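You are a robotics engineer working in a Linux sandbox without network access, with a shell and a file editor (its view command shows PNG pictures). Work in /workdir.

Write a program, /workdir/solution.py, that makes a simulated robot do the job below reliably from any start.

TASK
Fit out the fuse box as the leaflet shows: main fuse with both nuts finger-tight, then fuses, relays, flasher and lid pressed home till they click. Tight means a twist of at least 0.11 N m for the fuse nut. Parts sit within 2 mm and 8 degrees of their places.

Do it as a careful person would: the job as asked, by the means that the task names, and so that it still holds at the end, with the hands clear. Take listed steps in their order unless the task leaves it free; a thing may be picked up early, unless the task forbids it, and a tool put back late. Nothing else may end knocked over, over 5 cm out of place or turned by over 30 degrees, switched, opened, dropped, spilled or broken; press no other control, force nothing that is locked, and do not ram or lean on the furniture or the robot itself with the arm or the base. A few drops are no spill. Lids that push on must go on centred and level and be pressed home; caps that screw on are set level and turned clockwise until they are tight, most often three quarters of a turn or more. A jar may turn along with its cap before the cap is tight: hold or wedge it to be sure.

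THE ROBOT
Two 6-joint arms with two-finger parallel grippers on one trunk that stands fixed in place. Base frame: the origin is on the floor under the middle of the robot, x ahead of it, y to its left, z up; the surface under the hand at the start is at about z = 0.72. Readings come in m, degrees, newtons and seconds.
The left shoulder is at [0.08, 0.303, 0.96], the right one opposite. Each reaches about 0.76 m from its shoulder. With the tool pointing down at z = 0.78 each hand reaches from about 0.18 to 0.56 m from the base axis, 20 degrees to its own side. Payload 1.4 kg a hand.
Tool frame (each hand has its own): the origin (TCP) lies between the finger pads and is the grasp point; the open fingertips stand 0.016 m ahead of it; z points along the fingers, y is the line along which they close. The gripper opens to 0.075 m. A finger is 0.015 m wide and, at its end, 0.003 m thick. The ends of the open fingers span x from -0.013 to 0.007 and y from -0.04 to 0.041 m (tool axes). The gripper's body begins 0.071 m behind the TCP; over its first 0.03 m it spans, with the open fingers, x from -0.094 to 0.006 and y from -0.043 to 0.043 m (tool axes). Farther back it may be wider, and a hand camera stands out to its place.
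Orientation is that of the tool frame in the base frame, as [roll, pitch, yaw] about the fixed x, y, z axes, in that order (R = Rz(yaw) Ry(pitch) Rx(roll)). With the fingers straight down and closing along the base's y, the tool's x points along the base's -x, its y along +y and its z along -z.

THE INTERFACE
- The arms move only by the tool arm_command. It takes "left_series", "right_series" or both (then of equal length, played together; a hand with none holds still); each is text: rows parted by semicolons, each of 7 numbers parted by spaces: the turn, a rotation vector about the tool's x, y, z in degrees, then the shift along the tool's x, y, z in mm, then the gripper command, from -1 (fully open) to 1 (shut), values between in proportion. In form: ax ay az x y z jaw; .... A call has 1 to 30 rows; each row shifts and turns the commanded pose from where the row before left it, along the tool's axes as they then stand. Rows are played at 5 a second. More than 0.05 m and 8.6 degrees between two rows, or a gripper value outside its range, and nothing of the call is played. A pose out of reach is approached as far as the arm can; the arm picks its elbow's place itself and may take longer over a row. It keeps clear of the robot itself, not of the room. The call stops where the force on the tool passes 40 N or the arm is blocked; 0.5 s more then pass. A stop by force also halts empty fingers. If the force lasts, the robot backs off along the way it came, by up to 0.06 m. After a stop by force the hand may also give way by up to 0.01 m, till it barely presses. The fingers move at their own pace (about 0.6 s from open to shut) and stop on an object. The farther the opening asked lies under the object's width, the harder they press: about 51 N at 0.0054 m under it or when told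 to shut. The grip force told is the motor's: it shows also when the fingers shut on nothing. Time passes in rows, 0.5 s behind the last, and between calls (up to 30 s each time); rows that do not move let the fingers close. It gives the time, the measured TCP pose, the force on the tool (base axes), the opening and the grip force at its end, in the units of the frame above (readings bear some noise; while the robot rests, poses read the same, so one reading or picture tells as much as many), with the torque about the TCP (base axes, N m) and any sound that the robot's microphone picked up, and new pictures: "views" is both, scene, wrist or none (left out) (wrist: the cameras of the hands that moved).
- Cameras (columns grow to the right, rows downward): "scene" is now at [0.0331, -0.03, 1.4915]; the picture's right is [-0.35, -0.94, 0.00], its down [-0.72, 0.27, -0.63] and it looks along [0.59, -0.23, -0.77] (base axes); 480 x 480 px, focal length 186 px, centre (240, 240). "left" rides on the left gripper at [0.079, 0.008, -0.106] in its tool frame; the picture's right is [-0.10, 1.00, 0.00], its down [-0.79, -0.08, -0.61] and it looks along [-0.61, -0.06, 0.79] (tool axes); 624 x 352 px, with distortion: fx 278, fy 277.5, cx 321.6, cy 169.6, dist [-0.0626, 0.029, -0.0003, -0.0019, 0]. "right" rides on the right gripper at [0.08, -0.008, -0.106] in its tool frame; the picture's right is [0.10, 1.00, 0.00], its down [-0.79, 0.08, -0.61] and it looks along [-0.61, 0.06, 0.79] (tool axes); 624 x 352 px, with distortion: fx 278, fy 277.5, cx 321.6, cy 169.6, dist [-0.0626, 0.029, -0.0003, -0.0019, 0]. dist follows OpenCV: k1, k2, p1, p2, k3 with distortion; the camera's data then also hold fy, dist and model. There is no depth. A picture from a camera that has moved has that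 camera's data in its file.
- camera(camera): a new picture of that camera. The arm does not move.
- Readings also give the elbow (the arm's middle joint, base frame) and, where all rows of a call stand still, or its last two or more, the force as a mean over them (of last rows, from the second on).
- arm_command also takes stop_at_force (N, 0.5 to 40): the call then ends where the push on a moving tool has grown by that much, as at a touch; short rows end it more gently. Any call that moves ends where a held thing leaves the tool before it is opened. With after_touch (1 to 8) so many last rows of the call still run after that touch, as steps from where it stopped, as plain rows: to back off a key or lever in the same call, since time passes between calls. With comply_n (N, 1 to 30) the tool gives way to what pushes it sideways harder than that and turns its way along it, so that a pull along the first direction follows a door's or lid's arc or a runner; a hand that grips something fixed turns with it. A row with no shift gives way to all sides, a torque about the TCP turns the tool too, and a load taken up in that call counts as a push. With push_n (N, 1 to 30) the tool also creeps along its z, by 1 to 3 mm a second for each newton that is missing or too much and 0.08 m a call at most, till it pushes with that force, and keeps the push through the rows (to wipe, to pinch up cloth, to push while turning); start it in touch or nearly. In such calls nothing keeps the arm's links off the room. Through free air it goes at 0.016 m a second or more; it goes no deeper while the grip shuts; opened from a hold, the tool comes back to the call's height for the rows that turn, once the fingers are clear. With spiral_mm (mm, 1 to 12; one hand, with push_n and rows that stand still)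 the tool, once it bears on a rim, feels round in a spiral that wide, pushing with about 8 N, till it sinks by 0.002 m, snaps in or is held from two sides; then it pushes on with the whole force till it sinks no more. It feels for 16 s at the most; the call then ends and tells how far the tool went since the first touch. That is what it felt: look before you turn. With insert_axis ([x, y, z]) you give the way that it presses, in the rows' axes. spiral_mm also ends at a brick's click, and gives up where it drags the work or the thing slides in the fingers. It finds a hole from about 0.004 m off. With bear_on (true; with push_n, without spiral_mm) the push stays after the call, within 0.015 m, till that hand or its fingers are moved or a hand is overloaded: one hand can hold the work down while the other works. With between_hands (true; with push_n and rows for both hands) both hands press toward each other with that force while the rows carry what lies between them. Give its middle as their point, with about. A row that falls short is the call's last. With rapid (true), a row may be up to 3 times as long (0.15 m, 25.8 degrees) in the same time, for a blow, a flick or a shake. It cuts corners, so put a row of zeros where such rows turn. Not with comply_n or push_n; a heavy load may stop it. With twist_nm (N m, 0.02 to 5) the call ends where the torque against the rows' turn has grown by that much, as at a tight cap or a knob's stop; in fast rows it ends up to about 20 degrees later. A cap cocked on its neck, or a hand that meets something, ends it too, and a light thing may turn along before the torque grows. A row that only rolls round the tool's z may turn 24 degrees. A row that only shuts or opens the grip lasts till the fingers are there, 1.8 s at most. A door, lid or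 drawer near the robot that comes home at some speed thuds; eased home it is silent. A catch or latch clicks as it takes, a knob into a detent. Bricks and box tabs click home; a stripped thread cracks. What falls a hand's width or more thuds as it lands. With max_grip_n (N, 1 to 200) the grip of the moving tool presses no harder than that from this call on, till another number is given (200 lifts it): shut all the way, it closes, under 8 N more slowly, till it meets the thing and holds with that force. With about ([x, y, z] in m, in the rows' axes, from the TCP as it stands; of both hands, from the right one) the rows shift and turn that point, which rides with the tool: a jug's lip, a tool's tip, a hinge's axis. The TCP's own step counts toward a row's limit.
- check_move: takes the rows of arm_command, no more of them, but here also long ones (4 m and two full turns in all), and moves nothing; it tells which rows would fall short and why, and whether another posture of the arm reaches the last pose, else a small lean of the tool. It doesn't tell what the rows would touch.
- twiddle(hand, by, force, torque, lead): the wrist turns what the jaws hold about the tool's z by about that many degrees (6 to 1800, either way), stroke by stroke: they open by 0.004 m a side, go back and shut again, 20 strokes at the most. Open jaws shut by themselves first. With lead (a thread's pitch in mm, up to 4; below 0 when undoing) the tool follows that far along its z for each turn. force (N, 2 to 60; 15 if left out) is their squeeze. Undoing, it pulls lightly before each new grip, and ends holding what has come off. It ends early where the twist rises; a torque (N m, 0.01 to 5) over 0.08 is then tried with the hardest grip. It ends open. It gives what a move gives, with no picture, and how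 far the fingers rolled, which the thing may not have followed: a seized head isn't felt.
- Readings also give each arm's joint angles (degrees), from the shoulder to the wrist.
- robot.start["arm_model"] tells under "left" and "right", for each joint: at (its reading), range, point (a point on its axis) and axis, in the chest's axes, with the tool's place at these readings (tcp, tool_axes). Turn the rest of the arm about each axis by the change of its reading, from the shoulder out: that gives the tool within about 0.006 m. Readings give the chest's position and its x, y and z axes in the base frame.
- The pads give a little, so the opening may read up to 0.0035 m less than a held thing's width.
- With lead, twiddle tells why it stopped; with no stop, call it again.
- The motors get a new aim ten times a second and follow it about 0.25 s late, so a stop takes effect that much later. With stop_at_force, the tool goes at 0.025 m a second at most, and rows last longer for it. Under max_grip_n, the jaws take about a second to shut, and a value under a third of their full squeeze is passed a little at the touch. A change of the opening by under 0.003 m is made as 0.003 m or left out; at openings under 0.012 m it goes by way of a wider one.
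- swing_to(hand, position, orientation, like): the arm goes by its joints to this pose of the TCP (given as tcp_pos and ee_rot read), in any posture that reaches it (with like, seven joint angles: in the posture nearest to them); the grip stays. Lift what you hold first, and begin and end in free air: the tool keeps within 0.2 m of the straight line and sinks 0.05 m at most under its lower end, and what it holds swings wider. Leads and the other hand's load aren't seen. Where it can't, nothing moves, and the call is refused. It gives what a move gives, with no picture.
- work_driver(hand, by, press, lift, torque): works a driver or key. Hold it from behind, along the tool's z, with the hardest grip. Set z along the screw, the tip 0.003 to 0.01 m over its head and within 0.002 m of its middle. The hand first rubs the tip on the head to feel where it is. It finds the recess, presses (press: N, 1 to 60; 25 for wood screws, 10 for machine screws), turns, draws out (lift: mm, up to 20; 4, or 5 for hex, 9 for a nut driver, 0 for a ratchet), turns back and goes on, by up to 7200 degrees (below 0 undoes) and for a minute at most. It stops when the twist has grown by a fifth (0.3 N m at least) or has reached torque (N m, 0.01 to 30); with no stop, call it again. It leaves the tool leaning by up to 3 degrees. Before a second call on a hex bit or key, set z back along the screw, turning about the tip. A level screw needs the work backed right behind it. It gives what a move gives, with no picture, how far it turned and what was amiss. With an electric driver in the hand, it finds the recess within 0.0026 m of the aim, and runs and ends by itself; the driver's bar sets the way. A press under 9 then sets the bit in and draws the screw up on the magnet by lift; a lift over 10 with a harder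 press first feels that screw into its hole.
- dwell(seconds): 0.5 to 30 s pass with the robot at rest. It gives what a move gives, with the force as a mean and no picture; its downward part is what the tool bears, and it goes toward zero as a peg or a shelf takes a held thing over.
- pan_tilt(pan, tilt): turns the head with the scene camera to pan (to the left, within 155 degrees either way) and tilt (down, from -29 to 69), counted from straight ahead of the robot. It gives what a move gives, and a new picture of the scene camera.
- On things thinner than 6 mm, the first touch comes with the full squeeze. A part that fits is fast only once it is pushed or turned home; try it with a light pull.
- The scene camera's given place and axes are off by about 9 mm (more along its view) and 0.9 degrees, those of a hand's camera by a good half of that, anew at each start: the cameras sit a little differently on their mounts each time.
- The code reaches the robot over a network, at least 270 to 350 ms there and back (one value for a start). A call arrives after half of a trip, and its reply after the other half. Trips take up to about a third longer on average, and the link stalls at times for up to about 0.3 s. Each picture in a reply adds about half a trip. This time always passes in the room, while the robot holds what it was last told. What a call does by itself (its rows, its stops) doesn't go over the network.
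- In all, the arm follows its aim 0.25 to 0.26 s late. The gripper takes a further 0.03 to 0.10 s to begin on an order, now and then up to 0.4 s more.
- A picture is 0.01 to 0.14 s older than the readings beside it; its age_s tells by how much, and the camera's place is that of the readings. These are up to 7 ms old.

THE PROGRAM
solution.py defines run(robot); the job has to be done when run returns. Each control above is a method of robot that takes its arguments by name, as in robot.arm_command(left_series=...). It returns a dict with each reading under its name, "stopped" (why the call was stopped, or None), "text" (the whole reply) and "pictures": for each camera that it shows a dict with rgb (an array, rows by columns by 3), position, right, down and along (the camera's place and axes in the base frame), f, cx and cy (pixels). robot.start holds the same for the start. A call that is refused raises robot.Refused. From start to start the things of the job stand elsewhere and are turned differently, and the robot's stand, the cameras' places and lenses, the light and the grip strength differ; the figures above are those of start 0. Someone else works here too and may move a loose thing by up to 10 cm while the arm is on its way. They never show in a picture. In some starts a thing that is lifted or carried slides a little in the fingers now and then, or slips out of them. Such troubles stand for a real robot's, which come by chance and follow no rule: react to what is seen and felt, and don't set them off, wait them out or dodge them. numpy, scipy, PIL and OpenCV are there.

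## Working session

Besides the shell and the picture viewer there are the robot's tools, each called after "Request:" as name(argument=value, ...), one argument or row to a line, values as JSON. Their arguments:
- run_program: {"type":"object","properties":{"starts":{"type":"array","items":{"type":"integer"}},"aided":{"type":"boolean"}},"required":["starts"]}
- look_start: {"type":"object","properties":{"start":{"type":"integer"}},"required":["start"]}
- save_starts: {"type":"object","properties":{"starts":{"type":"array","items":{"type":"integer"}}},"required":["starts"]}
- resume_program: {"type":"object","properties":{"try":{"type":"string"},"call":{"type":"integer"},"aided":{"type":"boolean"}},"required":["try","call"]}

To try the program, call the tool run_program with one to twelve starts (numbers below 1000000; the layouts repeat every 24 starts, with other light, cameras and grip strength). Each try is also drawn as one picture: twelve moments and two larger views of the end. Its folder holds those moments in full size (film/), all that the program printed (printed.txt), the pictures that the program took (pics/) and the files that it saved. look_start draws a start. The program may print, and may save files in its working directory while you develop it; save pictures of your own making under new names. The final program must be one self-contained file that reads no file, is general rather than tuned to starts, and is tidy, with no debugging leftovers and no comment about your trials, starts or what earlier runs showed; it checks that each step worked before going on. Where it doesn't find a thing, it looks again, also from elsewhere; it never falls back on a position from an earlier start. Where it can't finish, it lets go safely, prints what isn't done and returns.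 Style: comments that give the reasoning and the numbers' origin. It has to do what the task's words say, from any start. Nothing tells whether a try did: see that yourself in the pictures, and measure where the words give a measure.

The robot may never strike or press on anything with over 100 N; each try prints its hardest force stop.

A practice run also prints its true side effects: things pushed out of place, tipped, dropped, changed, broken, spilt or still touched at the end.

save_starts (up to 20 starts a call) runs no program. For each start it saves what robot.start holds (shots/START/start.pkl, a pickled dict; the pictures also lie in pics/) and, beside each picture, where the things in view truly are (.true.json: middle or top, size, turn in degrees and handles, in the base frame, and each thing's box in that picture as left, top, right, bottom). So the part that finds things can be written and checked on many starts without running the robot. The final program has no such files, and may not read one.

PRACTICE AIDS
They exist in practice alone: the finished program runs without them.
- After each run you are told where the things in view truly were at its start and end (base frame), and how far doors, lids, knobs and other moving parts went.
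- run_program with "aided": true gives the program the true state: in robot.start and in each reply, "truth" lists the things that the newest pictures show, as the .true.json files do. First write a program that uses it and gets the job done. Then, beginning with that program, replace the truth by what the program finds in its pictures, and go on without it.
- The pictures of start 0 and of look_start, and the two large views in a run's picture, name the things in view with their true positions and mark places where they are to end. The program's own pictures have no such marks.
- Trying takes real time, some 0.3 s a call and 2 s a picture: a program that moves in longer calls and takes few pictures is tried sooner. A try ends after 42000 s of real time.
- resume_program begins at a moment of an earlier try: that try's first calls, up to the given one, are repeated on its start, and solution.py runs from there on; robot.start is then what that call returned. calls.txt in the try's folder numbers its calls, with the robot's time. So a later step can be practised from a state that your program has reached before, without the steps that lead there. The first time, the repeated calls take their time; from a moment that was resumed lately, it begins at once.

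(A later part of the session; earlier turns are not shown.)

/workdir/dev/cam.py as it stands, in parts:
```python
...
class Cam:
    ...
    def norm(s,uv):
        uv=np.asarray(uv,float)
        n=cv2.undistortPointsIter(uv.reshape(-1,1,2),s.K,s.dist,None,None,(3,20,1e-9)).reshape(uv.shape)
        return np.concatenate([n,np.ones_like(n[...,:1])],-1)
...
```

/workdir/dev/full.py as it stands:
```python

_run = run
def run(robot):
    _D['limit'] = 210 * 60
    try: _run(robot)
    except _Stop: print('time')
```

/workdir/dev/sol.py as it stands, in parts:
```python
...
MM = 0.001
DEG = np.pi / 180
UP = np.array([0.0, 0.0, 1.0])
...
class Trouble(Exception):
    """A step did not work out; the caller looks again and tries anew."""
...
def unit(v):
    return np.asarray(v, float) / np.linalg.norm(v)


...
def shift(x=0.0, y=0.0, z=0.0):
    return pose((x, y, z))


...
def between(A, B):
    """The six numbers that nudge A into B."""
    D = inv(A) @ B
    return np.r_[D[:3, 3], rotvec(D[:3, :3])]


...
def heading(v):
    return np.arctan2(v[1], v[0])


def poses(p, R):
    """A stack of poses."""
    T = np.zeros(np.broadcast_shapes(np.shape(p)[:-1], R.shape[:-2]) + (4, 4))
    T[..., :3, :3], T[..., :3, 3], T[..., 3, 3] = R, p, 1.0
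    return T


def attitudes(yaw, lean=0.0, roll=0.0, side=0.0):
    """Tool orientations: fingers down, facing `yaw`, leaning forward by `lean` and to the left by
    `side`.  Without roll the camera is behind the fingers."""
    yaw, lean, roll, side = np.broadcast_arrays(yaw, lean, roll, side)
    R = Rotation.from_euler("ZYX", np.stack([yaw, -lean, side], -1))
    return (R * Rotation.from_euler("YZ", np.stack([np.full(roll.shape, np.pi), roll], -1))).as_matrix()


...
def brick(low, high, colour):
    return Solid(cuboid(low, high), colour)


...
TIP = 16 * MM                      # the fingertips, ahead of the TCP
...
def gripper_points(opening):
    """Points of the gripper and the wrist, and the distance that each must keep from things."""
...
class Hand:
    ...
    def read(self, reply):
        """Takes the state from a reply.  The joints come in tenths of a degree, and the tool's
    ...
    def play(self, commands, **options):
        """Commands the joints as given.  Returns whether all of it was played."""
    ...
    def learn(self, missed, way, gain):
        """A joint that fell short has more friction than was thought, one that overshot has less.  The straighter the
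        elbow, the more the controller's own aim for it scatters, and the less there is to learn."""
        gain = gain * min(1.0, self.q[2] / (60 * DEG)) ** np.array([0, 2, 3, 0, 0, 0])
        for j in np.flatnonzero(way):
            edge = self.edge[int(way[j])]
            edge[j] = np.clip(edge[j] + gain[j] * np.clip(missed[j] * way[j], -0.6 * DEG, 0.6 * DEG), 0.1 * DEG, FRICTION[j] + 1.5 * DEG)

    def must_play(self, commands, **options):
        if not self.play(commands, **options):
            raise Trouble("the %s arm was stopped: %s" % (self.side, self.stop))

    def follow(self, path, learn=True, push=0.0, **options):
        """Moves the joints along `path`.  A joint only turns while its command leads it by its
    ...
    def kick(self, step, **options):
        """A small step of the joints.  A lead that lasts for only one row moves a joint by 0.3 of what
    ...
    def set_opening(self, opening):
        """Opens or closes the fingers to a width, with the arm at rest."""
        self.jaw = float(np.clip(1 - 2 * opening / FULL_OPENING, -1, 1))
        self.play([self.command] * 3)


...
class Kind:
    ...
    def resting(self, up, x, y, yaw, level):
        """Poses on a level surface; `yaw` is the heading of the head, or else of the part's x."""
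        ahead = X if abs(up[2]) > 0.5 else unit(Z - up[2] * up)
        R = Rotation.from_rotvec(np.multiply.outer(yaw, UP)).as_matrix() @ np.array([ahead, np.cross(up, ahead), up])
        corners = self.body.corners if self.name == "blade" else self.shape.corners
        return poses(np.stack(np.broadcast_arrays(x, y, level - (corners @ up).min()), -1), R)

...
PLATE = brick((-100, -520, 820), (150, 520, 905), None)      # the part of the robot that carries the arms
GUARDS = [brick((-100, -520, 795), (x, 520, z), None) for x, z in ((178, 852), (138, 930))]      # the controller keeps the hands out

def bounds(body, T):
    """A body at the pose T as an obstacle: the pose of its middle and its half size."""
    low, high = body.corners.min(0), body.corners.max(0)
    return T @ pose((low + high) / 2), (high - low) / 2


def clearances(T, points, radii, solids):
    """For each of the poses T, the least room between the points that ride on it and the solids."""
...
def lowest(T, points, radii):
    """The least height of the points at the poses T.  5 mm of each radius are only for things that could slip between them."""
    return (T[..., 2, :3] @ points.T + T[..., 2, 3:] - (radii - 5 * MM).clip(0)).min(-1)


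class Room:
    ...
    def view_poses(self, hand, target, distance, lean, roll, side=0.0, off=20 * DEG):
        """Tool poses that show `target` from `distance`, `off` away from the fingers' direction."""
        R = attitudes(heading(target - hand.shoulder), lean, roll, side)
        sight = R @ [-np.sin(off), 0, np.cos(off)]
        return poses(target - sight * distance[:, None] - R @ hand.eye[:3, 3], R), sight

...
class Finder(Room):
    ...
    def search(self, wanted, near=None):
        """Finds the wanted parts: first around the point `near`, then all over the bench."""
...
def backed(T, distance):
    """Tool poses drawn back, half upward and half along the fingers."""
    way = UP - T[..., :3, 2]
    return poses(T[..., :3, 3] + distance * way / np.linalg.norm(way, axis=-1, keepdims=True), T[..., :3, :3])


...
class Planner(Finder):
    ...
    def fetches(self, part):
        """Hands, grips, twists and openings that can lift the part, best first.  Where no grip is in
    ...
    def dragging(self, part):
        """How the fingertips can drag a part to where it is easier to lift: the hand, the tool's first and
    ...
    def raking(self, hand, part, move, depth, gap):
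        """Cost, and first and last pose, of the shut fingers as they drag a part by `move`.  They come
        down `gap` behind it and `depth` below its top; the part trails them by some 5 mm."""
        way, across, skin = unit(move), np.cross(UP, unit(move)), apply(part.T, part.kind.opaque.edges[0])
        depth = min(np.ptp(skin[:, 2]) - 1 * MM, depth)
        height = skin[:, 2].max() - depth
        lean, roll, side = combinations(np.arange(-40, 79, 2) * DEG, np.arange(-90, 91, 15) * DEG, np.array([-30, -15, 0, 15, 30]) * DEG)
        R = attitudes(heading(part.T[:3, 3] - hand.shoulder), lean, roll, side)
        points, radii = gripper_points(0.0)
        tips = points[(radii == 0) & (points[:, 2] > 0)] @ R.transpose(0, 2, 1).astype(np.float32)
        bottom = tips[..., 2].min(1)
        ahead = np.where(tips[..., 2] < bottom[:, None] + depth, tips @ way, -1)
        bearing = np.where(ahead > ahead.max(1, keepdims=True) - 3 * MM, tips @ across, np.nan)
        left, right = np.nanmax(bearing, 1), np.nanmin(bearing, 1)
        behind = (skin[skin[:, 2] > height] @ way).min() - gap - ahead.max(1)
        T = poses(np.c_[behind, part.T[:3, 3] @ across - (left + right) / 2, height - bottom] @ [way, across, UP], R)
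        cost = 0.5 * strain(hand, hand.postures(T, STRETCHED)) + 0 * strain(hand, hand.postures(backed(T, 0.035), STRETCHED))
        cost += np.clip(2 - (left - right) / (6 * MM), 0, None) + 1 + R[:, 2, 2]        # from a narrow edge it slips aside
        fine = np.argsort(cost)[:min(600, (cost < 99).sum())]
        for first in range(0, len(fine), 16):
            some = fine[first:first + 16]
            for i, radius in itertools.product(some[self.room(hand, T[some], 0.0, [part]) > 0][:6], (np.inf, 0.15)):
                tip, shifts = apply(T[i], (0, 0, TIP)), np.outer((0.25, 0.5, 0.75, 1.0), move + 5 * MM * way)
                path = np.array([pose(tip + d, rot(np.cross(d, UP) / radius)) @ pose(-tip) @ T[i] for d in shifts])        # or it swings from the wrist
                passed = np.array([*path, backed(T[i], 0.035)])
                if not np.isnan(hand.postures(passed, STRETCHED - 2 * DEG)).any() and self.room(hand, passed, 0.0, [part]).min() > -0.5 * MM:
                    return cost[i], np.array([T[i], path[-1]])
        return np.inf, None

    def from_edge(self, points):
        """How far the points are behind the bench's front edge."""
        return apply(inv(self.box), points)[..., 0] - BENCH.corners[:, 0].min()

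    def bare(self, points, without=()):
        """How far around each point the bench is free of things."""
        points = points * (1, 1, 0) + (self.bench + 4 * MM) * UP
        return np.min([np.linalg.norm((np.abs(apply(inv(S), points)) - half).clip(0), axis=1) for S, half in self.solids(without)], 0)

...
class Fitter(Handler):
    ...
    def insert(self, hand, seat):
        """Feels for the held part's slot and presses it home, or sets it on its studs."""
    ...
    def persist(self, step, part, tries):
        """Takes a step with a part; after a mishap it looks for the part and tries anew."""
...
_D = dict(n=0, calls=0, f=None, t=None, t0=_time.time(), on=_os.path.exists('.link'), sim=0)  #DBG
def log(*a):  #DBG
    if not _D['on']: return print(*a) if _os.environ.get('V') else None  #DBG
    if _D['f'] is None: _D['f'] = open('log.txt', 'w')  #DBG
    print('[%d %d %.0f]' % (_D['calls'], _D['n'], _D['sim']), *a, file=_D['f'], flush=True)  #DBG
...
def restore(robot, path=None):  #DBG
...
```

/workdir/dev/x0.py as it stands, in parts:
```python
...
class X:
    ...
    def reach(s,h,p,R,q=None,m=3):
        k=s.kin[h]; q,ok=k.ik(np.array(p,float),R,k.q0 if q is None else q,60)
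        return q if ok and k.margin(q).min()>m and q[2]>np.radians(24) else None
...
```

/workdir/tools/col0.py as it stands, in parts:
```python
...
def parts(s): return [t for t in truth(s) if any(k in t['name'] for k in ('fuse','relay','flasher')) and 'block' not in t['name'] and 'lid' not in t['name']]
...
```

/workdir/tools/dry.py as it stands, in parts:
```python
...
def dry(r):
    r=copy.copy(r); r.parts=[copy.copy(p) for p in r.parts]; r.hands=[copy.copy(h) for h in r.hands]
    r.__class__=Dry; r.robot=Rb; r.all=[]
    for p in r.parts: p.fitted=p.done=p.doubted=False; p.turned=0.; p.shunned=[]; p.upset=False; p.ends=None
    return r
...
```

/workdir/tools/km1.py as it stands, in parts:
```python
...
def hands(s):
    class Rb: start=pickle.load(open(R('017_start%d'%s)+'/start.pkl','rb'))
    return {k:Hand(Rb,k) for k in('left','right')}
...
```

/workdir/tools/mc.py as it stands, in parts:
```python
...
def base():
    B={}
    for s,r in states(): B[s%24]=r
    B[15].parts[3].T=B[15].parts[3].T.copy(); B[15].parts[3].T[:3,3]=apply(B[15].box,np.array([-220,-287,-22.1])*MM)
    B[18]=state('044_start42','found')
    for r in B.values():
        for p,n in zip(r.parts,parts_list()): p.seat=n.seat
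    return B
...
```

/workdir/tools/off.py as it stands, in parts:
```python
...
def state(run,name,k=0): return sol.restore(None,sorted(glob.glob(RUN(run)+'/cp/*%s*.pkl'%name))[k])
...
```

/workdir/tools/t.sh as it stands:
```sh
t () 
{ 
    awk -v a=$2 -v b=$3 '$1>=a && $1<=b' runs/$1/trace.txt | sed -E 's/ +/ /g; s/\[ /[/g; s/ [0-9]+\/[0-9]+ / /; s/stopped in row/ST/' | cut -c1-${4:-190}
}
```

```bash
cd /workdir; cat > tools/shifts.py <<'E'
import sys; sys.path.insert(0,'/workdir/tools')
from mc import *
B=base()
for d in sorted(glob.glob('/workdir/runs/0[4-9]*')):
    try: L=open(d+'/log.txt').read().splitlines()
    except: continue
    if not any('checkpoint found' in l for l in L): continue
    s=int(d.split('start')[-1]); r=dry(B[s%24]); out=[]
    for p in r.parts:
        pos=None
        for l in L:
            if 'FOUND '+p.name+' 0' in l: pos=np.array(re.findall(r'\[([^\]]*)\]',l)[1].split(),float); when=l.split(']')[0].split()[-1]
            if 'PICK '+p.name in l or 'DRAG '+p.name in l: break
        if pos is None: continue
        q=min((q for q in r.parts if q.kind.name==p.kind.name and q.kind.colour==p.kind.colour and q.T is not None),key=lambda q:np.linalg.norm(q.T[:2,3]-pos[:2]))
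        if np.linalg.norm(q.T[:2,3]-pos[:2])>0.025:
            out.append('%s t%s %s->%s d%.0f clear %.0f edge %.0f r%.0f'%(p.name,when,(q.T[:2,3]/MM).astype(int),(pos[:2]/MM).astype(int),np.linalg.norm(q.T[:2,3]-pos[:2])/MM,r.bare(pos[None],[q])[0]/MM,r.from_edge(pos)/MM,min(np.linalg.norm((pos-h.shoulder)[:2]) for h in r.hands)/MM))
    print(d[14:],*out)
E
python3 tools/shifts.py; grep -c . /tmp/mc?.txt
```

```text
044_start24
044_start25
044_start27
044_start34
044_start36
044_start38
044_start42
044_start43
048_start45
048_start47
048_start50
048_start52
048_start54
048_start56
048_start65
048_start66 right nut t1192 [372  38]->[170 349] d371 clear 71 edge 210 r121
050_start53
050_start55
050_start57
050_start59
050_start61
050_start63 30 A cartridge t3272 [ 211 -355]->[ 140 -340] d73 clear 71 edge 42 r90
050_start64
050_start68
/tmp/mc0.txt:47
/tmp/mc1.txt:29
```

```bash
cd /workdir; cat tools/truth.py | head -20; sed -n 1,14p tools/far.py; grep -h "FOUND 15 A fuse of slot [26]\|DRAG\|FOUND 10 A fuse of slot [14]\|FOUND 20 A fuse of slot [38]" runs/050_start59/log.txt | cut -c1-170 | head -14; grep -il "moved\|someone" runs/050_start59/*.txt
```

```text
import json,glob,numpy as np
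def truth(s):
    out=[]
    for f in glob.glob(f'/workdir/shots/{s%24}/pics/*.true.json'):
        for t in json.load(open(f))['things']:
            if not any(u['name']==t['name'] and u['centre']==t['centre'] for u in out):out.append(t)
    return out
JOB=('fuse','relay','flasher')
if __name__=='__main__':
    for s in range(24):
        T=[t for t in truth(s) if any(k in t['name'] for k in JOB) and t['name']!='fuse block']
        d=[min(np.hypot(t['centre'][0]-.06,t['centre'][1]-y) for y in(.3,-.3)) for t in T]
        print(s,len(T),'min %.2f'%min(d),*['%s %.3f;'%(t['name'].replace(' amp fuse','').replace('fuse box ',''),x) for t,x in zip(T,d) if x>.63])
import sys; sys.path.insert(0,'/workdir/tools')
from off import *
def states():
    seen=set()
    for f in sorted(glob.glob('/workdir/runs/*/cp/*_found.pkl'))[::-1]:
        s=int(f.split('start')[1].split('/')[0])
        if s%24 in seen: continue
        try: r=sol.restore(None,f)
        except Exception as e: continue
        seen.add(s%24)
        for p,n in zip(r.parts,parts_list()): p.seat=n.seat
        yield s,r
if __name__=='__main__':
  for s,r in states():
[249 81 552] FOUND 10 A fuse of slot 1 0.88 [0.45 0.1  0.72] [ 0.  1. -0.]
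[249 81 552] FOUND 15 A fuse of slot 2 0.90 [0.43 0.03 0.72] [ 0.  1. -0.]
[249 81 552] FOUND 20 A fuse of slot 3 0.89 [0.41 0.04 0.72] [-0.  1. -0.]
[249 81 552] FOUND 10 A fuse of slot 4 0.88 [0.43 0.13 0.72] [0. 1. 0.]
[249 81 552] FOUND 15 A fuse of slot 6 0.85 [ 0.65 -0.    0.72] [ 0.  1. -0.]
[249 81 552] FOUND 20 A fuse of slot 8 0.70 [ 0.76 -0.17  0.72] [-0.  1.  0.]
[249 81 552] DRAG 30 A fuse of slot 5 left [-82.1  22.    0. ] [ 12.19  74.92  60.87  -7.8  102.48  90.82] [51.62 22.58] [713.84 155.87 722.73]
[272 87 617] DRAG 15 A fuse of slot 6 right [-5.   -8.66  0.  ] [23.5  77.99 51.    3.02 88.29 60.69] [50. 50.] [650.59  -3.99 722.7 ]
[296 92 690] FOUND 15 A fuse of slot 6 0.85 [ 0.71 -0.06  0.72] [-0.  1.  0.]
[296 92 690] DRAG 15 A fuse of slot 6 right [-50.   86.6   0. ] [12.62 89.15 27.9  18.73 86.15 87.87] [46. 46.] [713.35 -58.77 722.21]
[325 98 781] FOUND 15 A fuse of slot 6 0.85 [ 0.71 -0.03  0.72] [-0.  1.  0.]
[325 98 781] DRAG 15 A fuse of slot 6 right [-22.5  -38.97   0.  ] [ 26.3   91.34  26.18   8.01  95.06 -54.67] [56.   41.97] [710.66 -30.59 722.34]
[357 104 870] FOUND 15 A fuse of slot 6 0.87 [ 0.69 -0.07  0.72] [0. 1. 0.]
[362 104 882] DRAG 20 A fuse of slot 8 right [-56.57  56.57   0.  ] [  8.16  90.78  30.17   6.39 104.85  91.5 ] [55.41 33.88] [ 757.71 -168.06  722.49]
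runs/050_start59/log.txt
```

```bash
cd /workdir; cat > tools/shifts.py <<'E'
import sys; sys.path.insert(0,'/workdir/tools')
from mc import *
for d in sorted(glob.glob('/workdir/runs/0[3-9]*')):
    try: L=open(d+'/log.txt').read().splitlines(); r=dry(state(d[14:],'found'))
    except: continue
    out=[]
    for p in r.parts:
        last=None
        for l in L:
            if 'LAY '+p.name in l or 'MEET' in l and cur==p.name or 'above '+p.name in l: last=None
            if ' PICK ' in l: cur=l.split('PICK ')[1].split(' left [')[0].split(' right [')[0]
            if 'DRAG '+p.name in l and last is not None: last=last+np.array(re.findall(r'\[([^\]]*)\]',l)[1].split(),float)*MM*.5; tol=.055
            if re.search('FOUND '+p.name+' [01]',l):
                pos=np.array(re.findall(r'\[([^\]]*)\]',l)[1].split(),float); when=l.split(']')[0].split()[-1]
                if last is not None and np.linalg.norm(pos-last)>tol:
                    out.append('%s t%s %s->%s d%.0f clear %.0f edge %.0f r%.0f;'%(p.name,when,(last[:2]/MM).astype(int),(pos[:2]/MM).astype(int),np.linalg.norm(last[:2]-pos[:2])/MM,r.bare(pos[None],[p])[0]/MM,r.from_edge(pos)/MM,min(np.linalg.norm((pos-h.shoulder)[:2]) for h in r.hands)/MM))
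                last=pos; tol=.025
    print(d[14:],*out)
E
python3 tools/shifts.py | paste -s -d' ' | fold -w 4000; grep -c . /tmp/mc?.txt
```

```text
031_start13 lid t1224 [200 -60]->[569  80] d396 clear 114 edge 390 r555; lid t1967 [ 310 -160]->[ 330 -140] d28 clear 0 edge 175 r314; 031_start15 lid t492 [200 -50]->[400  90] d244 clear 2 edge 189 r400; lid t556 [400  90]->[200 -10] d224 clear 74 edge 19 r322; lid t615 [200 -10]->[360  60] d175 clear 2 edge 158 r384; 031_start22 031_start4 033_start10 033_start11 033_start12 033_start16 033_start18 033_start19 033_start23 40 A cartridge t1692 [337 -81]->[650 -80] d312 clear 35 edge 502 r630; 033_start3 036_start10 036_start11 036_start12 036_start16 036_start18 036_start19 036_start23 10 A fuse of slot 4 t571 [ 480 -380]->[ 569 -340] d98 clear 0 edge 365 r511; 036_start3 044_start24 044_start25 30 A cartridge t2905 [ 370 -160]->[ 320 -100] d78 clear 54 edge 166 r328; 044_start27 044_start34 044_start36 044_start38 044_start42 right nut t4055 [487 619]->[ 480 -190] d810 clear 57 edge 206 r434; 044_start43 048_start45 048_start47 30 A fuse of slot 5 t6523 [ 370 -100]->[ 390 -180] d82 clear 39 edge 225 r351; 048_start50 048_start52 048_start54 048_start56 048_start65 048_start66 050_start53 050_start55 050_start57 050_start59 15 A fuse of slot 6 t690 [647  -4]->[710 -60] d84 clear 55 edge 484 r693; 050_start61 050_start63 050_start64 050_start68
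/tmp/mc0.txt:48
/tmp/mc1.txt:29
```

```bash
cd /workdir; pkill -f mc.py; cat dev/e14.py dev/e20.py | head -40; cat src/dbg.py | sed -n 40,63p | cut -c1-190
```

```text
def fresh(robot, name='found'):
    import glob
    s = int(_os.getcwd().split('start')[-1]); r = restore(robot, sorted(glob.glob('/workdir/runs/*_start%d/cp/*_%s.pkl' % (s, name)))[-1])
    for h in r.hands: h.command = h.q.copy()
    for p, n in zip(r.parts, parts_list()): p.seat = n.seat
    return s, r

def run(robot):
    s, r = fresh(robot); _D['limit'] = 7 * 60
    for p in r.parts: p.doubted = p.done = False
    try:
        r.persist(r.fit, r.parts[12], 1)
        r.find_block(); log('block', between(r.box @ BLOCK_PLACE, r.block) / U6)
    except _Stop: print('time')
def checkpoint(obj, name):  #DBG
    if not _D['on']: return  #DBG
    _D['robot'] = obj.robot; _os.makedirs('cp', exist_ok=True); log('checkpoint', name)  #DBG
    _P(open('cp/%09.1f_%s.pkl' % (_D['sim'], name.replace(' ', '_')), 'wb')).dump(obj)  #DBG
def restore(robot, path=None):  #DBG
    import glob; _D['robot'] = robot  #DBG
    if path is None:  #DBG
        c = glob.glob('/workdir/runs/*_start%s/cp/*.pkl' % _os.getcwd().split('start')[-1])  #DBG
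        path = min(sorted(c)[::-1], key=lambda f: round(abs(float(f.split('/')[-1].split('_')[0]) - robot.start['time']), 1))  #DBG
    log('restore', path, robot and robot.start['time']); obj = _U(open(path, 'rb')).load()  #DBG
    if getattr(obj, 'block', None) is None: obj.block = obj.box @ BLOCK_PLACE  #DBG
    for p in obj.parts: p.__dict__.setdefault('shunned', []); p.__dict__.setdefault('upset', False); p.__dict__.setdefault('ends', None)  #DBG
    for h in obj.hands: h.errors = np.r_[h.errors, 0][:18]  #DBG
    for h in obj.hands if robot else (): q = h.q; h.read(robot.start); log('drift', (h.q - q) / DEG)  #DBG
    return obj  #DBG
_S = []  #DBG
def shot(v, shapes, text='', centre=None, size=None):  #DBG
    if not _D['on']: return  #DBG
    if size is None: size = float(np.clip(2.6 * 278 * (shapes[0][0].high - shapes[0][0].low).max() / np.linalg.norm(shapes[0][1][:3, 3] - v.centre), 60, 400))  #DBG
    _os.makedirs('s', exist_ok=True); _S.append(0)  #DBG
    cv2.imwrite('s/%04d_%d.jpg' % (len(_S), v.n), cv2.resize(draw(v, shapes, centre, size, 240.01 / size, '%d%s %s' % (v.n, v.hand.side[0], text)), (240, 240)))  #DBG
def keep_held(v, kind, T, r):  #DBG
    if not _D['on']: return  #DBG
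    _os.makedirs('h', exist_ok=True); _pk.dump(([k for k, x in KINDS.items() if x is kind][0], T, [(h.tool(), h.opening, h.load is not None) for h in r.hands]), open('h/%04d.pkl' % v.n, 'wb'
```

```bash
cd /workdir; cat > dev/e22.py <<'E'

def run(robot):
    import re
    r = Fitter(robot); h = r.hands[1]; h.set_opening(0.0)
    pts, rad = gripper_points(0.0); G = [bounds(b, np.eye(4)) for b in GUARDS]
    shown = 0
    for y in (-0.32, -0.1):
      for roll in (-90, 0, 90):
        for lean in (-30, -45, -55, -65, -75, -85):
            R = attitudes(0.0, lean * DEG, roll * DEG)
            xs = np.r_[0.33, np.arange(0.22, 0.05, -0.006)]
            T = poses(np.c_[xs, 0 * xs + y, 0 * xs + 0.726] - R[:, 2] * TIP, R)
            rows, last = [], h.reading
            for t in T:
                d = between(last, t); last = t
                rows.append(" ".join("%.3f" % v for v in (*d[3:] / DEG, *d[:3] / MM, 1)))
            try: text = robot.check_move(right_series=";".join(rows))["text"]
            except robot.Refused as e: text = str(e)
            mine = clearances(T, pts, rad, G) > 0
            print(y, roll, lean, 'mine %.0f' % (xs[mine].min() / MM), 'floor %.0f' % ((lowest(T[0], pts, rad) - 0.72) / MM), text[:420 if shown < 2 else 170].replace('\n', ' ')); shown += 1
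E
tools/build dev/e22.py
```

```text
(no output)
```

Request:
run_program(
  starts=[63],
)

```text
start 63: the program ran to its end; ended at 13 s after 37 calls; force stops 0; side effects: none; picture: runs/051_start63/film.png
truly, at the start (base frame, m): main fuse middle [0.376, 0.064, 0.726], turned -144.0 degrees; ten amp fuse middle [0.642, -0.288, 0.722], turned 74.0 degrees; fifteen amp fuse middle [0.565, -0.274, 0.722], turned 8.0 degrees; twenty amp fuse middle [0.553, -0.011, 0.722], turned 56.0 degrees; thirty amp fuse middle [0.288, -0.266, 0.722], turned -169.0 degrees; fifteen amp fuse middle [0.361, -0.172, 0.722], turned -107.0 degrees; five amp fuse middle [0.573, -0.338, 0.722], turned 91.0 degrees; twenty amp fuse middle [0.362, -0.563, 0.722], turned -40.0 degrees; fan relay middle [0.651, -0.206, 0.734], turned 179.0 degrees; pump relay middle [0.324, -0.424, 0.734], turned -12.0 degrees; flasher unit middle [0.503, -0.556, 0.734], turned -77.0 degrees; cartridge fuse middle [0.384, -0.051, 0.726], turned -80.0 degrees; fuse nut middle [0.521, 0.036, 0.725], turned -136.0 degrees; fuse nut middle [0.316, 0.139, 0.725], turned -55.0 degrees; fuse box lid middle [0.68, 0.098, 0.749], turned -106.0 degrees; fuse block middle [0.443, -0.382, 0.728], turned -104.0 degrees
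truly, at the end (base frame, m): main fuse middle [0.376, 0.064, 0.726], turned -144.0 degrees; ten amp fuse middle [0.642, -0.288, 0.722], turned 74.0 degrees; fifteen amp fuse middle [0.565, -0.274, 0.722], turned 8.0 degrees; twenty amp fuse middle [0.553, -0.011, 0.722], turned 56.0 degrees; ten amp fuse middle [0.593, -0.115, 0.722], turned -20.0 degrees; thirty amp fuse middle [0.288, -0.266, 0.722], turned -169.0 degrees; fifteen amp fuse middle [0.361, -0.172, 0.722], turned -107.0 degrees; five amp fuse middle [0.573, -0.338, 0.722], turned 91.0 degrees; twenty amp fuse middle [0.362, -0.563, 0.722], turned -40.0 degrees; horn relay middle [0.646, -0.504, 0.734], turned -107.0 degrees; fan relay middle [0.651, -0.206, 0.734], turned 179.0 degrees; pump relay middle [0.324, -0.424, 0.734], turned -12.0 degrees; flasher unit middle [0.503, -0.556, 0.734], turned -77.0 degrees; cartridge fuse middle [0.384, -0.051, 0.726], turned -80.0 degrees; fuse nut middle [0.521, 0.036, 0.725], turned -136.0 degrees; fuse nut middle [0.316, 0.139, 0.725], turned -55.0 degrees
, 15, 16, 17, 18, 19, 20, 21, 22, 23, 24, 25, 26, 27, 28 (row 1: joint 4 at its end (1 is at
-0.1 0 -30 mine 172 floor 2 right hand would fall short: row 18, 19, 20, 21, 22, 23, 24, 25, 26, 27, 28, 29, 30 (row 18: the arm would meet the robot's body; short by 0.009 m and 0.0 degrees; no cle
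-0.1 0 -45 mine 142 floor -10 right hand would fall short: row 1, 22, 23, 24, 25, 26, 27, 28, 29, 30 (row 1: joint 4 at its end (1 is at the shoulder); short by 0.033 m and 5.0 degrees; no clear postu
-0.1 0 -55 mine 136 floor -30 right hand would fall short: row 1, 2, 25, 26, 27, 28, 29, 30 (row 1: joint 4 at its end (1 is at the shoulder); short by 0.104 m and 17.0 degrees; another posture of the
-0.1 0 -65 mine 124 floor -49 right hand would fall short: row 1, 2, 3, 4, 25, 26, 27, 28, 29, 30 (row 1: joint 4 at its end (1 is at the shoulder); short by 0.165 m and 31.0 degrees; no clear posture
-0.1 0 -75 mine 100 floor -66 right hand would fall short: row 1, 2, 3, 4, 5, 6, 7, 8, 9, 10, 11, 12, 13, 28, 29, 30 (row 1: joint 4 at its end (1 is at the shoulder); short by 0.223 m and 48.0 degree
-0.1 0 -85 mine 82 floor -82 right hand would fall short: row 1, 2, 3, 4, 5, 6, 7, 8, 9, 10, 11, 12, 13, 14, 15, 16, 17, 18, 19, 20, 21, 22, 23 (row 1: joint 4 at its end (1 is at the shoulder); shor
-0.1 90 -30 mine 190 floor 4 right hand would fall short: row 3, 4, 5, 6, 7, 8, 9, 10, 11, 12, 13, 14, 15, 16, 17, 18, 19, 20, 21, 22, 23, 24, 25, 26, 27, 28, 29, 30 (row 3: joint 6 at its end (1 is 
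-0.1 90 -45 mine 166 floor 4 right hand would fall short: row 17, 18, 19, 20, 21, 22, 23, 24, 25, 26, 27, 28, 29, 30 (row 17: the arm would meet the robot's body; short by 0.005 m and 0.0 degrees; no
-0.1 90 -55 mine 148 floor 4 right hand would fall short: row 1, 2, 20, 21, 22, 23, 24, 25, 26, 27, 28, 29, 30 (row 1: joint 4 at its end (1 is at the shoulder); short by 0.136 m and 40.0 degrees; no
-0.1 90 -65 mine 136 floor -5 right hand would fall short: row 1, 2, 22, 23, 24, 25, 26, 27, 28, 29, 30 (row 1: joint 4 at its end (1 is at the shoulder); short by 0.199 m and 61.0 degrees; no clear p
-0.1 90 -75 mine 124 floor -20 right hand would fall short: row 1, 2, 3, 4, 5, 6, 7, 8, 9, 25, 26, 27, 28, 29, 30 (row 1: joint 4 at its end (1 is at the shoulder); short by 0.237 m and 76.0 degrees; n
-0.1 90 -85 mine 52 floor -35 right hand would fall short: row 1, 2, 3, 4, 5, 6, 7, 8, 9, 10, 11, 12, 13, 14, 15, 16, 17, 18 (row 1: joint 4 at its end (1 is at the shoulder); short by 0.264 m and 87.
```

```bash
cd /workdir; python3 - <<'E'
import re
for l in open('runs/051_start63/printed.txt'):
    m=re.search(r'row ([\d, ]+)',l)
    if not m: print(l[:80]); continue
    rows=[int(x) for x in m.group(1).replace(',',' ').split()]
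    ok=[k for k in range(2,31) if k not in rows]
    print(l.split('right')[0], 'ctrl', (220-6*(max(ok)-2)) if ok else None, end=' | ')
E
```

```text
-0.32 -90 -30 mine 190 floor 4  ctrl 160 | -0.32 -90 -45 mine 166 floor 4  ctrl 130 | -0.32 -90 -55 mine 148 floor 4  ctrl 118 | -0.32 -90 -65 mine 136 floor -5  ctrl 106 | -0.32 -90 -75 mine 124 floor -20  ctrl 88 | -0.32 -90 -85 mine 52 floor -35  ctrl 52 | -0.32 0 -30 mine 172 floor 2  ctrl 136 | -0.32 0 -45 mine 142 floor -10  ctrl 106 | -0.32 0 -55 mine 136 floor -30  ctrl 88 | -0.32 0 -65 mine 124 floor -49  ctrl 88 | -0.32 0 -75 mine 100 floor -66  ctrl 70 | -0.32 0 -85 mine 82 floor -82  ctrl 52 | -0.32 90 -30 mine 190 floor 4  ctrl 160 | -0.32 90 -45 mine 166 floor 4  ctrl 130 | -0.32 90 -55 mine 148 floor 4  ctrl 118 | -0.32 90 -65 mine 136 floor -5  ctrl 106 | -0.32 90 -75 mine 124 floor -20  ctrl 88 | -0.32 90 -85 mine 52 floor -35  ctrl 52 | -0.1 -90 -30 mine 190 floor 4  ctrl 160 | -0.1 -90 -45 mine 166 floor 4  ctrl 130 | -0.1 -90 -55 mine 148 floor 4  ctrl 118 | -0.1 -90 -65 mine 136 floor -5  ctrl 106 | -0.1 -90 -75 mine 124 floor -20  ctrl 88 | -0.1 -90 -85 mine 52 floor -35  ctrl 52 | -0.1 0 -30 mine 172 floor 2  ctrl 130 | -0.1 0 -45 mine 142 floor -10  ctrl 106 | -0.1 0 -55 mine 136 floor -30  ctrl 88 | -0.1 0 -65 mine 124 floor -49  ctrl 88 | -0.1 0 -75 mine 100 floor -66  ctrl 70 | -0.1 0 -85 mine 82 floor -82  ctrl 52 | -0.1 90 -30 mine 190 floor 4  ctrl 220 | -0.1 90 -45 mine 166 floor 4  ctrl 136 | -0.1 90 -55 mine 148 floor 4  ctrl 118 | -0.1 90 -65 mine 136 floor -5  ctrl 106 | -0.1 90 -75 mine 124 floor -20  ctrl 88 | -0.1 90 -85 mine 52 floor -35  ctrl 52 | 
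```

```bash
cd /workdir; tools/ed dev/full.py <<'E'
sub('s5','''GUARDS = [brick((-100, -520, 795), (x, 520, z), None) for x, z in ((178, 852), (138, 930))]      # the controller keeps the hands out''',
'''# The controller keeps the hands out of these, as check_move tells.
GUARDS = [brick((-100, -520, low), (x, 520, high), None) for x, low, high in ((178, 816, 852), (157, 797, 852), (138, 797, 930))]''')
sub('s7','''half along the fingers."""
    way = UP - T[..., :3, 2]''','''half along the fingers.  Under the plate there is no room to rise."""
    way = UP * (T[..., 0, 3:] > 0.2) - T[..., :3, 2]''',
'np.arange(-40, 79, 2) * DEG','np.arange(-60, 79, 2) * DEG','attitudes(heading(part.T[:3, 3] - hand.shoulder), lean, roll, side)','attitudes(heading(part.T[:3, 3] - hand.shoulder) * (lean > 0), lean, roll, side)')
E
cat > /tmp/q.py <<'E'
import sys; sys.path.insert(0,'/workdir/tools')
from dry import *
r0=state('050_start63','trouble',0)
for k,x,y,yaw in [(3,None,0,0),(3,.15,-.2,0),(3,.13,-.2,1),(3,.16,0,2),(9,.14,-.3,0),(9,.14,-.3,.8),(9,.15,-.13,1.5),(9,.17,0,1),(1,.14,-.25,1),(6,.16,.09,1),(6,.14,-.25,.3),(8,.15,-.2,2)]:
    r=dry(r0); p=r.parts[k]
    if x is not None: r.parts[3].T=None; p.T=p.kind.resting(p.kind.ups[0],x,y,yaw,r.bench)
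    t=time.time(); f=r.fetches(p); t1=time.time(); d=r.dragging(p) if not f else None
    print(k,p.T[:2,3].round(3),'%.0fs %.0fs'%(t1-t,time.time()-t1),[(round(c,1),h.side[0],round(g.lean/DEG),round(tw/DEG)) for c,h,g,tw,o in f[:3]],d and (d[0].side,(d[2]/MM).round(),(np.arccos(-d[1][:,2,2])/DEG).round()),flush=True)
E
timeout 500 python3 /tmp/q.py
```

```text
3 [ 0.14 -0.34] 1s 29s [] None
3 [ 0.15 -0.2 ] 3s 37s [] None
3 [ 0.13 -0.2 ] 2s 31s [] None
3 [0.16 0.  ] 1s 0s [(np.float64(4.0), 'l', -37, -12), (np.float64(4.0), 'r', -37, -12)] None
9 [ 0.14 -0.3 ] 1s 31s [] ('right', array([26., 97.,  0.]), array([58., 58.]))
9 [ 0.14 -0.3 ] 2s 32s [] None
9 [ 0.15 -0.13] 3s 22s [] ('right', array([100.,   0.,   0.]), array([60., 20.]))
9 [0.17 0.  ] 1s 0s [(np.float64(3.0), 'r', -37, 12), (np.float64(3.0), 'l', -37, 12), (np.float64(3.9), 'r', -37, 12)] None
1 [ 0.14 -0.25] 3s 43s [] None
6 [0.16 0.09] 3s 0s [(np.float64(5.0), 'l', -37, -38), (np.float64(5.5), 'l', -37, 38), (np.float64(5.9), 'l', -37, -38)] None
6 [ 0.14 -0.25] 2s 35s [] None
8 [ 0.15 -0.2 ] 3s 43s [] ('right', array([26., 97.,  0.]), array([59., 46.]))
```

```bash
cd /workdir; tools/ed dev/full.py <<'E'
sub('s5','''# The controller keeps the hands out of these, as check_move tells.
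GUARDS = [brick((-100, -520, low), (x, 520, high), None) for x, low, high in ((178, 816, 852), (157, 797, 852), (138, 797, 930))]''',
'''# The controller keeps the hands away from it.  By check_move, these bounds have 30 mm to spare for fingers that reach under it.
GUARDS = [brick((-100, -520, 795), (x, 520, z), None) for x, z in ((178, 852), (138, 930))]''',
'''        return bodies + [(body, np.eye(4)) for body in GUARDS]''','''        under = max([0.0] + [0.18 - part.T[0, 3] for part in without if part.T is not None])
        return bodies + [(body, shift(-min(under, 28 * MM))) for body in GUARDS]''')
E
timeout 500 python3 /tmp/q.py | sed 's/np.float64//g'
```

```text
3 [ 0.14 -0.34] 1s 0s [((2.9), 'r', -37, 25), ((3.8), 'r', -37, 25)] None
3 [ 0.15 -0.2 ] 0s 0s [((1.2), 'r', -37, 0), ((2.1), 'r', -37, 0)] None
3 [ 0.13 -0.2 ] 3s 35s [] ('right', array([ 26., -97.,   0.]), array([58., 58.]))
3 [0.16 0.  ] 0s 0s [((1.9), 'l', -37, 0), ((2.3), 'r', -37, 0), ((2.8), 'l', -37, 0)] None
9 [ 0.14 -0.3 ] 0s 0s [((1.3), 'r', -37, 0), ((2.5), 'r', -37, 0)] None
9 [ 0.14 -0.3 ] 1s 0s [((3.9), 'r', -37, -38), ((4.7), 'r', -37, 38), ((5.1), 'r', -37, -38)] None
9 [ 0.15 -0.13] 0s 0s [((1.9), 'r', -37, 0), ((2.8), 'r', -37, 0)] None
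9 [0.17 0.  ] 1s 0s [((2.7), 'r', -37, 12), ((2.8), 'l', -37, 12), ((3.6), 'r', -37, 12)] None
1 [ 0.14 -0.25] 0s 0s [((1.2), 'r', -37, 0), ((2.1), 'r', -37, 0)] None
6 [0.16 0.09] 1s 0s [((2.7), 'l', -37, 12), ((2.7), 'r', -37, 12), ((3.6), 'l', -37, 12)] None
6 [ 0.14 -0.25] 0s 0s [((1.2), 'r', -37, 0), ((3.1), 'r', -37, 0)] None
8 [ 0.15 -0.2 ] 0s 0s [((1.9), 'r', -37, 0), ((2.0), 'l', -37, 0), ((2.8), 'r', -37, 0)] None
```

```bash
cd /workdir; grep "checkpoint found" runs/050_start63/log.txt; cat > dev/e23.py <<'E'

def run(robot):
    r = restore(robot); _D['limit'] = 9 * 60
    p = r.parts[3]; p.T = shift(0.071, -0.015) @ p.T
    try:
        r.persist(r.fit, p, 3)
    except _Stop: print('time')
E
tools/ed dev/e23.py <<'E'
sub('s5','''        T, sight = self.view_poses(hand, target, distance, lean, roll, side)
''','''        T, sight = self.view_poses(hand, target, distance, lean, roll, side)
        way = unit(way - (max(0, 0.21 - target[0]) / 0.06, 0, 0))        # so that the plate does not hide it
''')
E
```

```text
[252 81 557] checkpoint found
```

Request:
resume_program(
  try="050_start63",
  call=252,
)

```text
start 63: the program ran to its end; ended at 652 s after 61 calls; force stops 0; side effects: none; picture: runs/052_start63/film.png
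truly, at the start (base frame, m): main fuse middle [0.376, 0.064, 0.726], turned -144.0 degrees; ten amp fuse middle [0.642, -0.288, 0.722], turned 74.0 degrees; fifteen amp fuse middle [0.565, -0.274, 0.722], turned 8.0 degrees; twenty amp fuse middle [0.553, -0.011, 0.722], turned 56.0 degrees; thirty amp fuse middle [0.288, -0.266, 0.722], turned -169.0 degrees; fifteen amp fuse middle [0.361, -0.172, 0.722], turned -107.0 degrees; five amp fuse middle [0.573, -0.338, 0.722], turned 91.0 degrees; twenty amp fuse middle [0.362, -0.563, 0.722], turned -40.0 degrees; fan relay middle [0.651, -0.206, 0.734], turned 179.0 degrees; pump relay middle [0.324, -0.424, 0.734], turned -12.0 degrees; flasher unit middle [0.503, -0.556, 0.734], turned -77.0 degrees; cartridge fuse middle [0.384, -0.051, 0.726], turned -80.0 degrees; fuse nut middle [0.521, 0.036, 0.725], turned -136.0 degrees; fuse nut middle [0.316, 0.139, 0.725], turned -55.0 degrees; fuse box lid middle [0.68, 0.098, 0.749], turned -106.0 degrees; fuse block middle [0.443, -0.382, 0.728], turned -104.0 degrees
truly, at the end (base frame, m): main fuse middle [0.376, 0.064, 0.726], turned -144.0 degrees; ten amp fuse middle [0.642, -0.288, 0.722], turned 74.0 degrees; fifteen amp fuse middle [0.565, -0.274, 0.722], turned 8.0 degrees; twenty amp fuse middle [0.553, -0.011, 0.722], turned 56.0 degrees; horn relay middle [0.646, -0.504, 0.734], turned -107.0 degrees; fan relay middle [0.651, -0.206, 0.734], turned 179.0 degrees; flasher unit middle [0.503, -0.556, 0.734], turned -77.0 degrees; cartridge fuse middle [0.384, -0.051, 0.726], turned -80.0 degrees; fuse nut middle [0.521, 0.036, 0.725], turned -136.0 degrees; fuse nut middle [0.316, 0.139, 0.725], turned -55.0 degrees; fuse box lid middle [0.68,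 0.098, 0.749], turned -106.0 degrees; fuse block middle [0.443, -0.382, 0.728], turned -104.0 degrees; short lead boot middle [0.585, 0.526, 0.728], turned 166.0 degrees; long lead boot middle [0.618, 0.463, 0.728], turned -14.0 degrees
```

```bash
cd /workdir; tools/l 052_start63 0 70 "settled|box" 150 | head -30; grep -c "out of reach" runs/052_start63/trace.txt;  grep "cand pink" runs/050_start63/log.txt | head -4
```

```text
[0 0 0] restore /workdir/runs/050_start63/cp/0000557.3_gathered.pkl 556.4
[0 0 0] drift [0.06 0.07 -0.03 -0.01 0.01 0.13]
[0 0 0] drift [-0 0.01 -0 -0.01 -0.05 -0 ]
[0 0 0] PICK 30 A cartridge right [1 -0 -0] [0 -1 0] -20 0 0.0070 0.0300
[4 1 568] locate 30 A cartridge 0.00 shown 1.00 True [-8.19 4.07 -0.18] [-0.01 0.11 19.12]
[4 1 568] TROUBLE the 30 A cartridge or the block is not where it was 
[4 1 568] checkpoint trouble
[18 4 590] faces cartridge [0.78 2.79 0.68 2.59 0.71 2.09]
[18 4 590] cand pink cartridge 0.78 [-290.72 -288.87 -22.08] True
[18 4 590] print pink 0.060 0.060
[24 6 601] faces cartridge [0.87 3.06 0.78 2.92 0.62 1.96]
[24 6 601] cand pink cartridge 0.87 [-290.73 -289.14 -22.07] True
[24 6 601] print pink 0.060 0.060
[24 6 601] FOUND 30 A cartridge 0.87 [0.14 -0.34 0.73] [1 0 -0]
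[24 6 601] PICK 30 A cartridge right [1 -0 -0] [0 -1 0] -37 25 0.0100 0.0300
[27 7 611] locate 30 A cartridge 0.13 shown 0.60 True [13.18 1.01 -0.05] [-0.07 -0.03 -3.52]
[32 8 619] locate 30 A cartridge 0.00 shown 0.29 False [-7.52 -2.7 0.09] [0 0 1.1]
[36 8 624] TROUBLE the right arm was stopped: out of reach 
[36 8 624] checkpoint trouble
[42 8 631] TROUBLE the right arm was stopped: out of reach 
[42 8 631] checkpoint trouble
[48 8 638] TROUBLE the right arm was stopped: out of reach 
[54 8 645] TROUBLE the right arm was stopped: out of reach 
[60 8 652] TROUBLE the right arm was stopped: out of reach 
5
[180 58 397] cand pink cartridge 0.94 [-219.94 -286.48  -22.08] True
[252 81 557] cand pink cartridge 0.38 [-291.81 -288.72  -22.09] True
[998 282 2286] cand pink cartridge 0.93 [-291.39 -289.3   -22.08] True
[1145 329 2614] cand pink cartridge 0.93 [-291.66 -289.1   -22.08] True
```

```bash
cd /workdir; source tools/t.sh; t 052_start63 25 43 330 | grep -v "^$" | cut -c1-330; tools/sv 2 052_start63:7:8; tools/vv 052_start63 2 7 8
```

```text
25 604.3 send r tip [229.09 -360.72 862.24] q [-30.2 17.91 116.2 79.12 92.17 88.57] F [0.03 -0.13 0.25] M [-0.01 -0.02 0.02] op 0.0296 0.1 
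26 609.4 send r tip [151.83 -343.08 754.52] q [-18.69 42.09 126.29 53.2 92.63 -0.51] F [0. 0. -0.3] M [-0.01 -0.02 0. ] op 0.0296 0.1 
27 610.7 send r tip [151.73 -343.37 754.55] q [-18.69 42.09 126.29 53.2 92.67 -0.72] F [-0.23 -0.16 -0.14] M [0.01 -0.05 -0.01] op 0.0296 0.0 
28 612.9 send r tip [142.31 -341.69 739.65] q [-18.83 43.9 128.77 48.37 92.82 -1.78] F [-0.8 -0.5 -0.6] M [0.02 0.02 -0.02] op 0.0296 0.0 
29 614.5 send r tip [148.19 -343.62 736.85] q [-18.83 44.48 127.59 48.39 92.81 -1.79] F [0.8 -0.5 -0.2] M [0.02 -0.04 0.01] op 0.0296 0.1 
30 616.1 send r tip [145.07 -341.85 737.67] q [-18.43 44.49 128.09 48.38 92.82 -1.78] F [0. 0. 0.4] M [0.02 -0.01 0.01] op 0.0296 0.1 
31 617.7 send r tip [142.3 -341.05 736.71] q [-18.51 45.2 128.09 48.42 92.81 -1.8 ] F [-0.6 1.1 0. ] M [-0.01 -0.04 -0.02] op 0.0296 0.1 
32 618.7 send r tip [142.34 -341.05 736.71] q [-18.51 45.2 128.08 48.42 92.8 -1.8 ] F [-0.84 0. -0.1 ] M [0.03 -0.01 0. ] op 0.0296 0.1 
33 620.9 send r tip [138.66 -339.96 728.84] q [-18.62 45.61 129.72 45.31 92.81 -1.78] F [0.3 0.5 -0.2] M [0. 0.01 -0.01] op 0.0296 0.2 
34 622.5 send r tip [135.74 -338.94 726.21] q [-18.62 45.79 130.57 44.08 92.8 -1.78] F [-0.1 0.5 -0.4] M [0. -0.01 0.05] op 0.0296 0.0 
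35 623.5 send r tip [135.18 -339.21 726.3 ] q [-18.91 45.81 130.6 44.11 92.79 -1.78] F [-0.4 -0.1 0.8] M [0. 0. 0.] op 0.0296 0.1 right hand out of reach, approached as far as the arm can: row 1 (row 1: the arm would meet the robot's body; short by 0.004 m and 1.0 degrees)
36 624.5 rebase r tip [135.29 -339.13 726.27] q [-18.82 45.82 130.59 44.1 92.8 -1.78] F [0.2 -0.4 0.7] M [-0.01 0. 0. ] op 0.0296 0.1 
37 625.5 send l tip [249.88 364.01 938.69] q [-11.5 -8.19 118.01 69.1 91.91 -26.4 ] F [-0.2 -0.4 -0.3] M [-0.04 -0.03 0. ] op 0.0751 0.0 
38 626.9 send l tip [249.88 364.01 938.69] q [-11.5 -8.19 118.01 69.1 91.91 -26.4 ] F [-0.26 -0.2 -0.1 ] M [0. 0. -0.02] op 0.0751 0.1 
39 627.9 send r tip [135.29 -339.15 726.27] q [-18.82 45.82 130.59 44.1 92.81 -1.78] F [-0.6 0.3 -0.2] M [-0.01 0.02 0.01] op 0.0296 0.1 
40 629.4 send r tip [135.29 -339.15 726.27] q [-18.82 45.82 130.59 44.1 92.81 -1.78] F [-0.06 0.17 0.1 ] M [-0.02 0. 0.01] op 0.0296 0.0 
41 630.4 send r tip [135.25 -339.15 726.27] q [-18.83 45.82 130.59 44.1 92.81 -1.79] F [1.4 -0.3 0. ] M [-0.01 -0.01 -0.05] op 0.0296 0.0 right hand out of reach, approached as far as the arm can: row 1 (row 1: the arm would meet the robot's body; short by 0.006 m and 0.0 degrees)
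42 631.4 rebase r tip [135.29 -339.15 726.27] q [-18.82 45.82 130.59 44.1 92.81 -1.78] F [-0.2 -0.1 -0.1] M [-0.02 0.03 0. ] op 0.0296 0.1 
43 632.4 send l tip [249.88 364.01 938.69] q [-11.5 -8.19 118.01 69.1 91.91 -26.4 ] F [-0.07 -0.25 0.02] M [0.04 0.03 0.02] op 0.0751 0.1 
```

```bash
cd /workdir; tools/ed dev/e23.py <<'E'
sub('s2','''    def must_play(self, commands, **options):
        if not self.play(commands, **options):
            raise Trouble("the %s arm was stopped: %s" % (self.side, self.stop))
''','''    def must_play(self, commands, excused, **options):
        """Like play, but a stop means trouble, unless falling short is `excused`."""
        played = self.play(commands, **options)
        if not (played or self.stop == "out of reach" and excused()):
            raise Trouble("the %s arm was stopped: %s" % (self.side, self.stop))
        return played
''','''        self.must_play(commands + commands[-1:] * 2 + [at], **options)
''','''        commands, start = commands + commands[-1:] * 2 + [at], self.q.copy()
        while not self.play(commands, **options):        # next to the robot's body, the lead alone can be refused
            if self.stop != "out of reach" or len(commands) == 1 or np.abs(self.q - start).max() > 2 * DEG:
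                raise self.stopped()
            del commands[0]
''','''        self.must_play([held] * (0 if short.all() else 2) + [peak, start + step], **options)
        self.learn(start + step - self.q, way, np.where(short, 1.0, 0.5))
''','''        played = self.play([held] * (0 if short.all() else 2) + [peak, start + step], **options)
        if played:
            self.learn(start + step - self.q, way, np.where(short, 1.0, 0.5))
        elif self.stop != "out of reach":
            raise self.stopped()
        return played
''','''finer steps than stick and slip otherwise allow."""''','''finer steps than stick and slip otherwise allow.
        Returns False if the arm is at the end of its reach."""''',
'''            self.kick(step, **options)
''','''            if not self.kick(step, **options):
                return -miss[2]
''')
cut('s2','    def must_play(','    def follow(','''    def stopped(self):
        return Trouble("the %s arm was stopped: %s" % (self.side, self.stop))

''')
E
grep -n "must_play\|\.kick(" src/*.py
```

```text
src/s2_arm.py:349:            if not self.kick(step, **options):
```

Request:
resume_program(
  try="050_start63",
  call=252,
)

```text
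start 63: the program ran to its end; ended at 695 s after 112 calls; force stops 0; side effects: none; picture: runs/053_start63/film.png
truly, at the start (base frame, m): main fuse middle [0.376, 0.064, 0.726], turned -144.0 degrees; ten amp fuse middle [0.642, -0.288, 0.722], turned 74.0 degrees; fifteen amp fuse middle [0.565, -0.274, 0.722], turned 8.0 degrees; twenty amp fuse middle [0.553, -0.011, 0.722], turned 56.0 degrees; thirty amp fuse middle [0.288, -0.266, 0.722], turned -169.0 degrees; fifteen amp fuse middle [0.361, -0.172, 0.722], turned -107.0 degrees; five amp fuse middle [0.573, -0.338, 0.722], turned 91.0 degrees; twenty amp fuse middle [0.362, -0.563, 0.722], turned -40.0 degrees; fan relay middle [0.651, -0.206, 0.734], turned 179.0 degrees; pump relay middle [0.324, -0.424, 0.734], turned -12.0 degrees; flasher unit middle [0.503, -0.556, 0.734], turned -77.0 degrees; cartridge fuse middle [0.384, -0.051, 0.726], turned -80.0 degrees; fuse nut middle [0.521, 0.036, 0.725], turned -136.0 degrees; fuse nut middle [0.316, 0.139, 0.725], turned -55.0 degrees; fuse box lid middle [0.68, 0.098, 0.749], turned -106.0 degrees; fuse block middle [0.443, -0.382, 0.728], turned -104.0 degrees
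truly, at the end (base frame, m): main fuse middle [0.376, 0.064, 0.726], turned -144.0 degrees; ten amp fuse middle [0.642, -0.288, 0.722], turned 74.0 degrees; thirty amp fuse middle [0.288, -0.266, 0.722], turned -169.0 degrees; fifteen amp fuse middle [0.361, -0.172, 0.722], turned -107.0 degrees; five amp fuse middle [0.573, -0.338, 0.722], turned 91.0 degrees; horn relay middle [0.646, -0.504, 0.734], turned -107.0 degrees; fan relay middle [0.651, -0.206, 0.734], turned 179.0 degrees; flasher unit middle [0.503, -0.556, 0.734], turned -77.0 degrees; cartridge fuse middle [0.384, -0.051, 0.726], turned -80.0 degrees; fuse nut middle [0.316, 0.139, 0.725], turned -55.0 degrees; fuse box lid middle [0.68, 0.098, 0.749], turned -106.0 degrees; fuse block middle [0.443, -0.382, 0.728], turned -104.0 degrees; short lead boot middle [0.585, 0.526, 0.728], turned 166.0 degrees; long lead boot middle [0.618, 0.463, 0.728], turned -14.0 degrees
```

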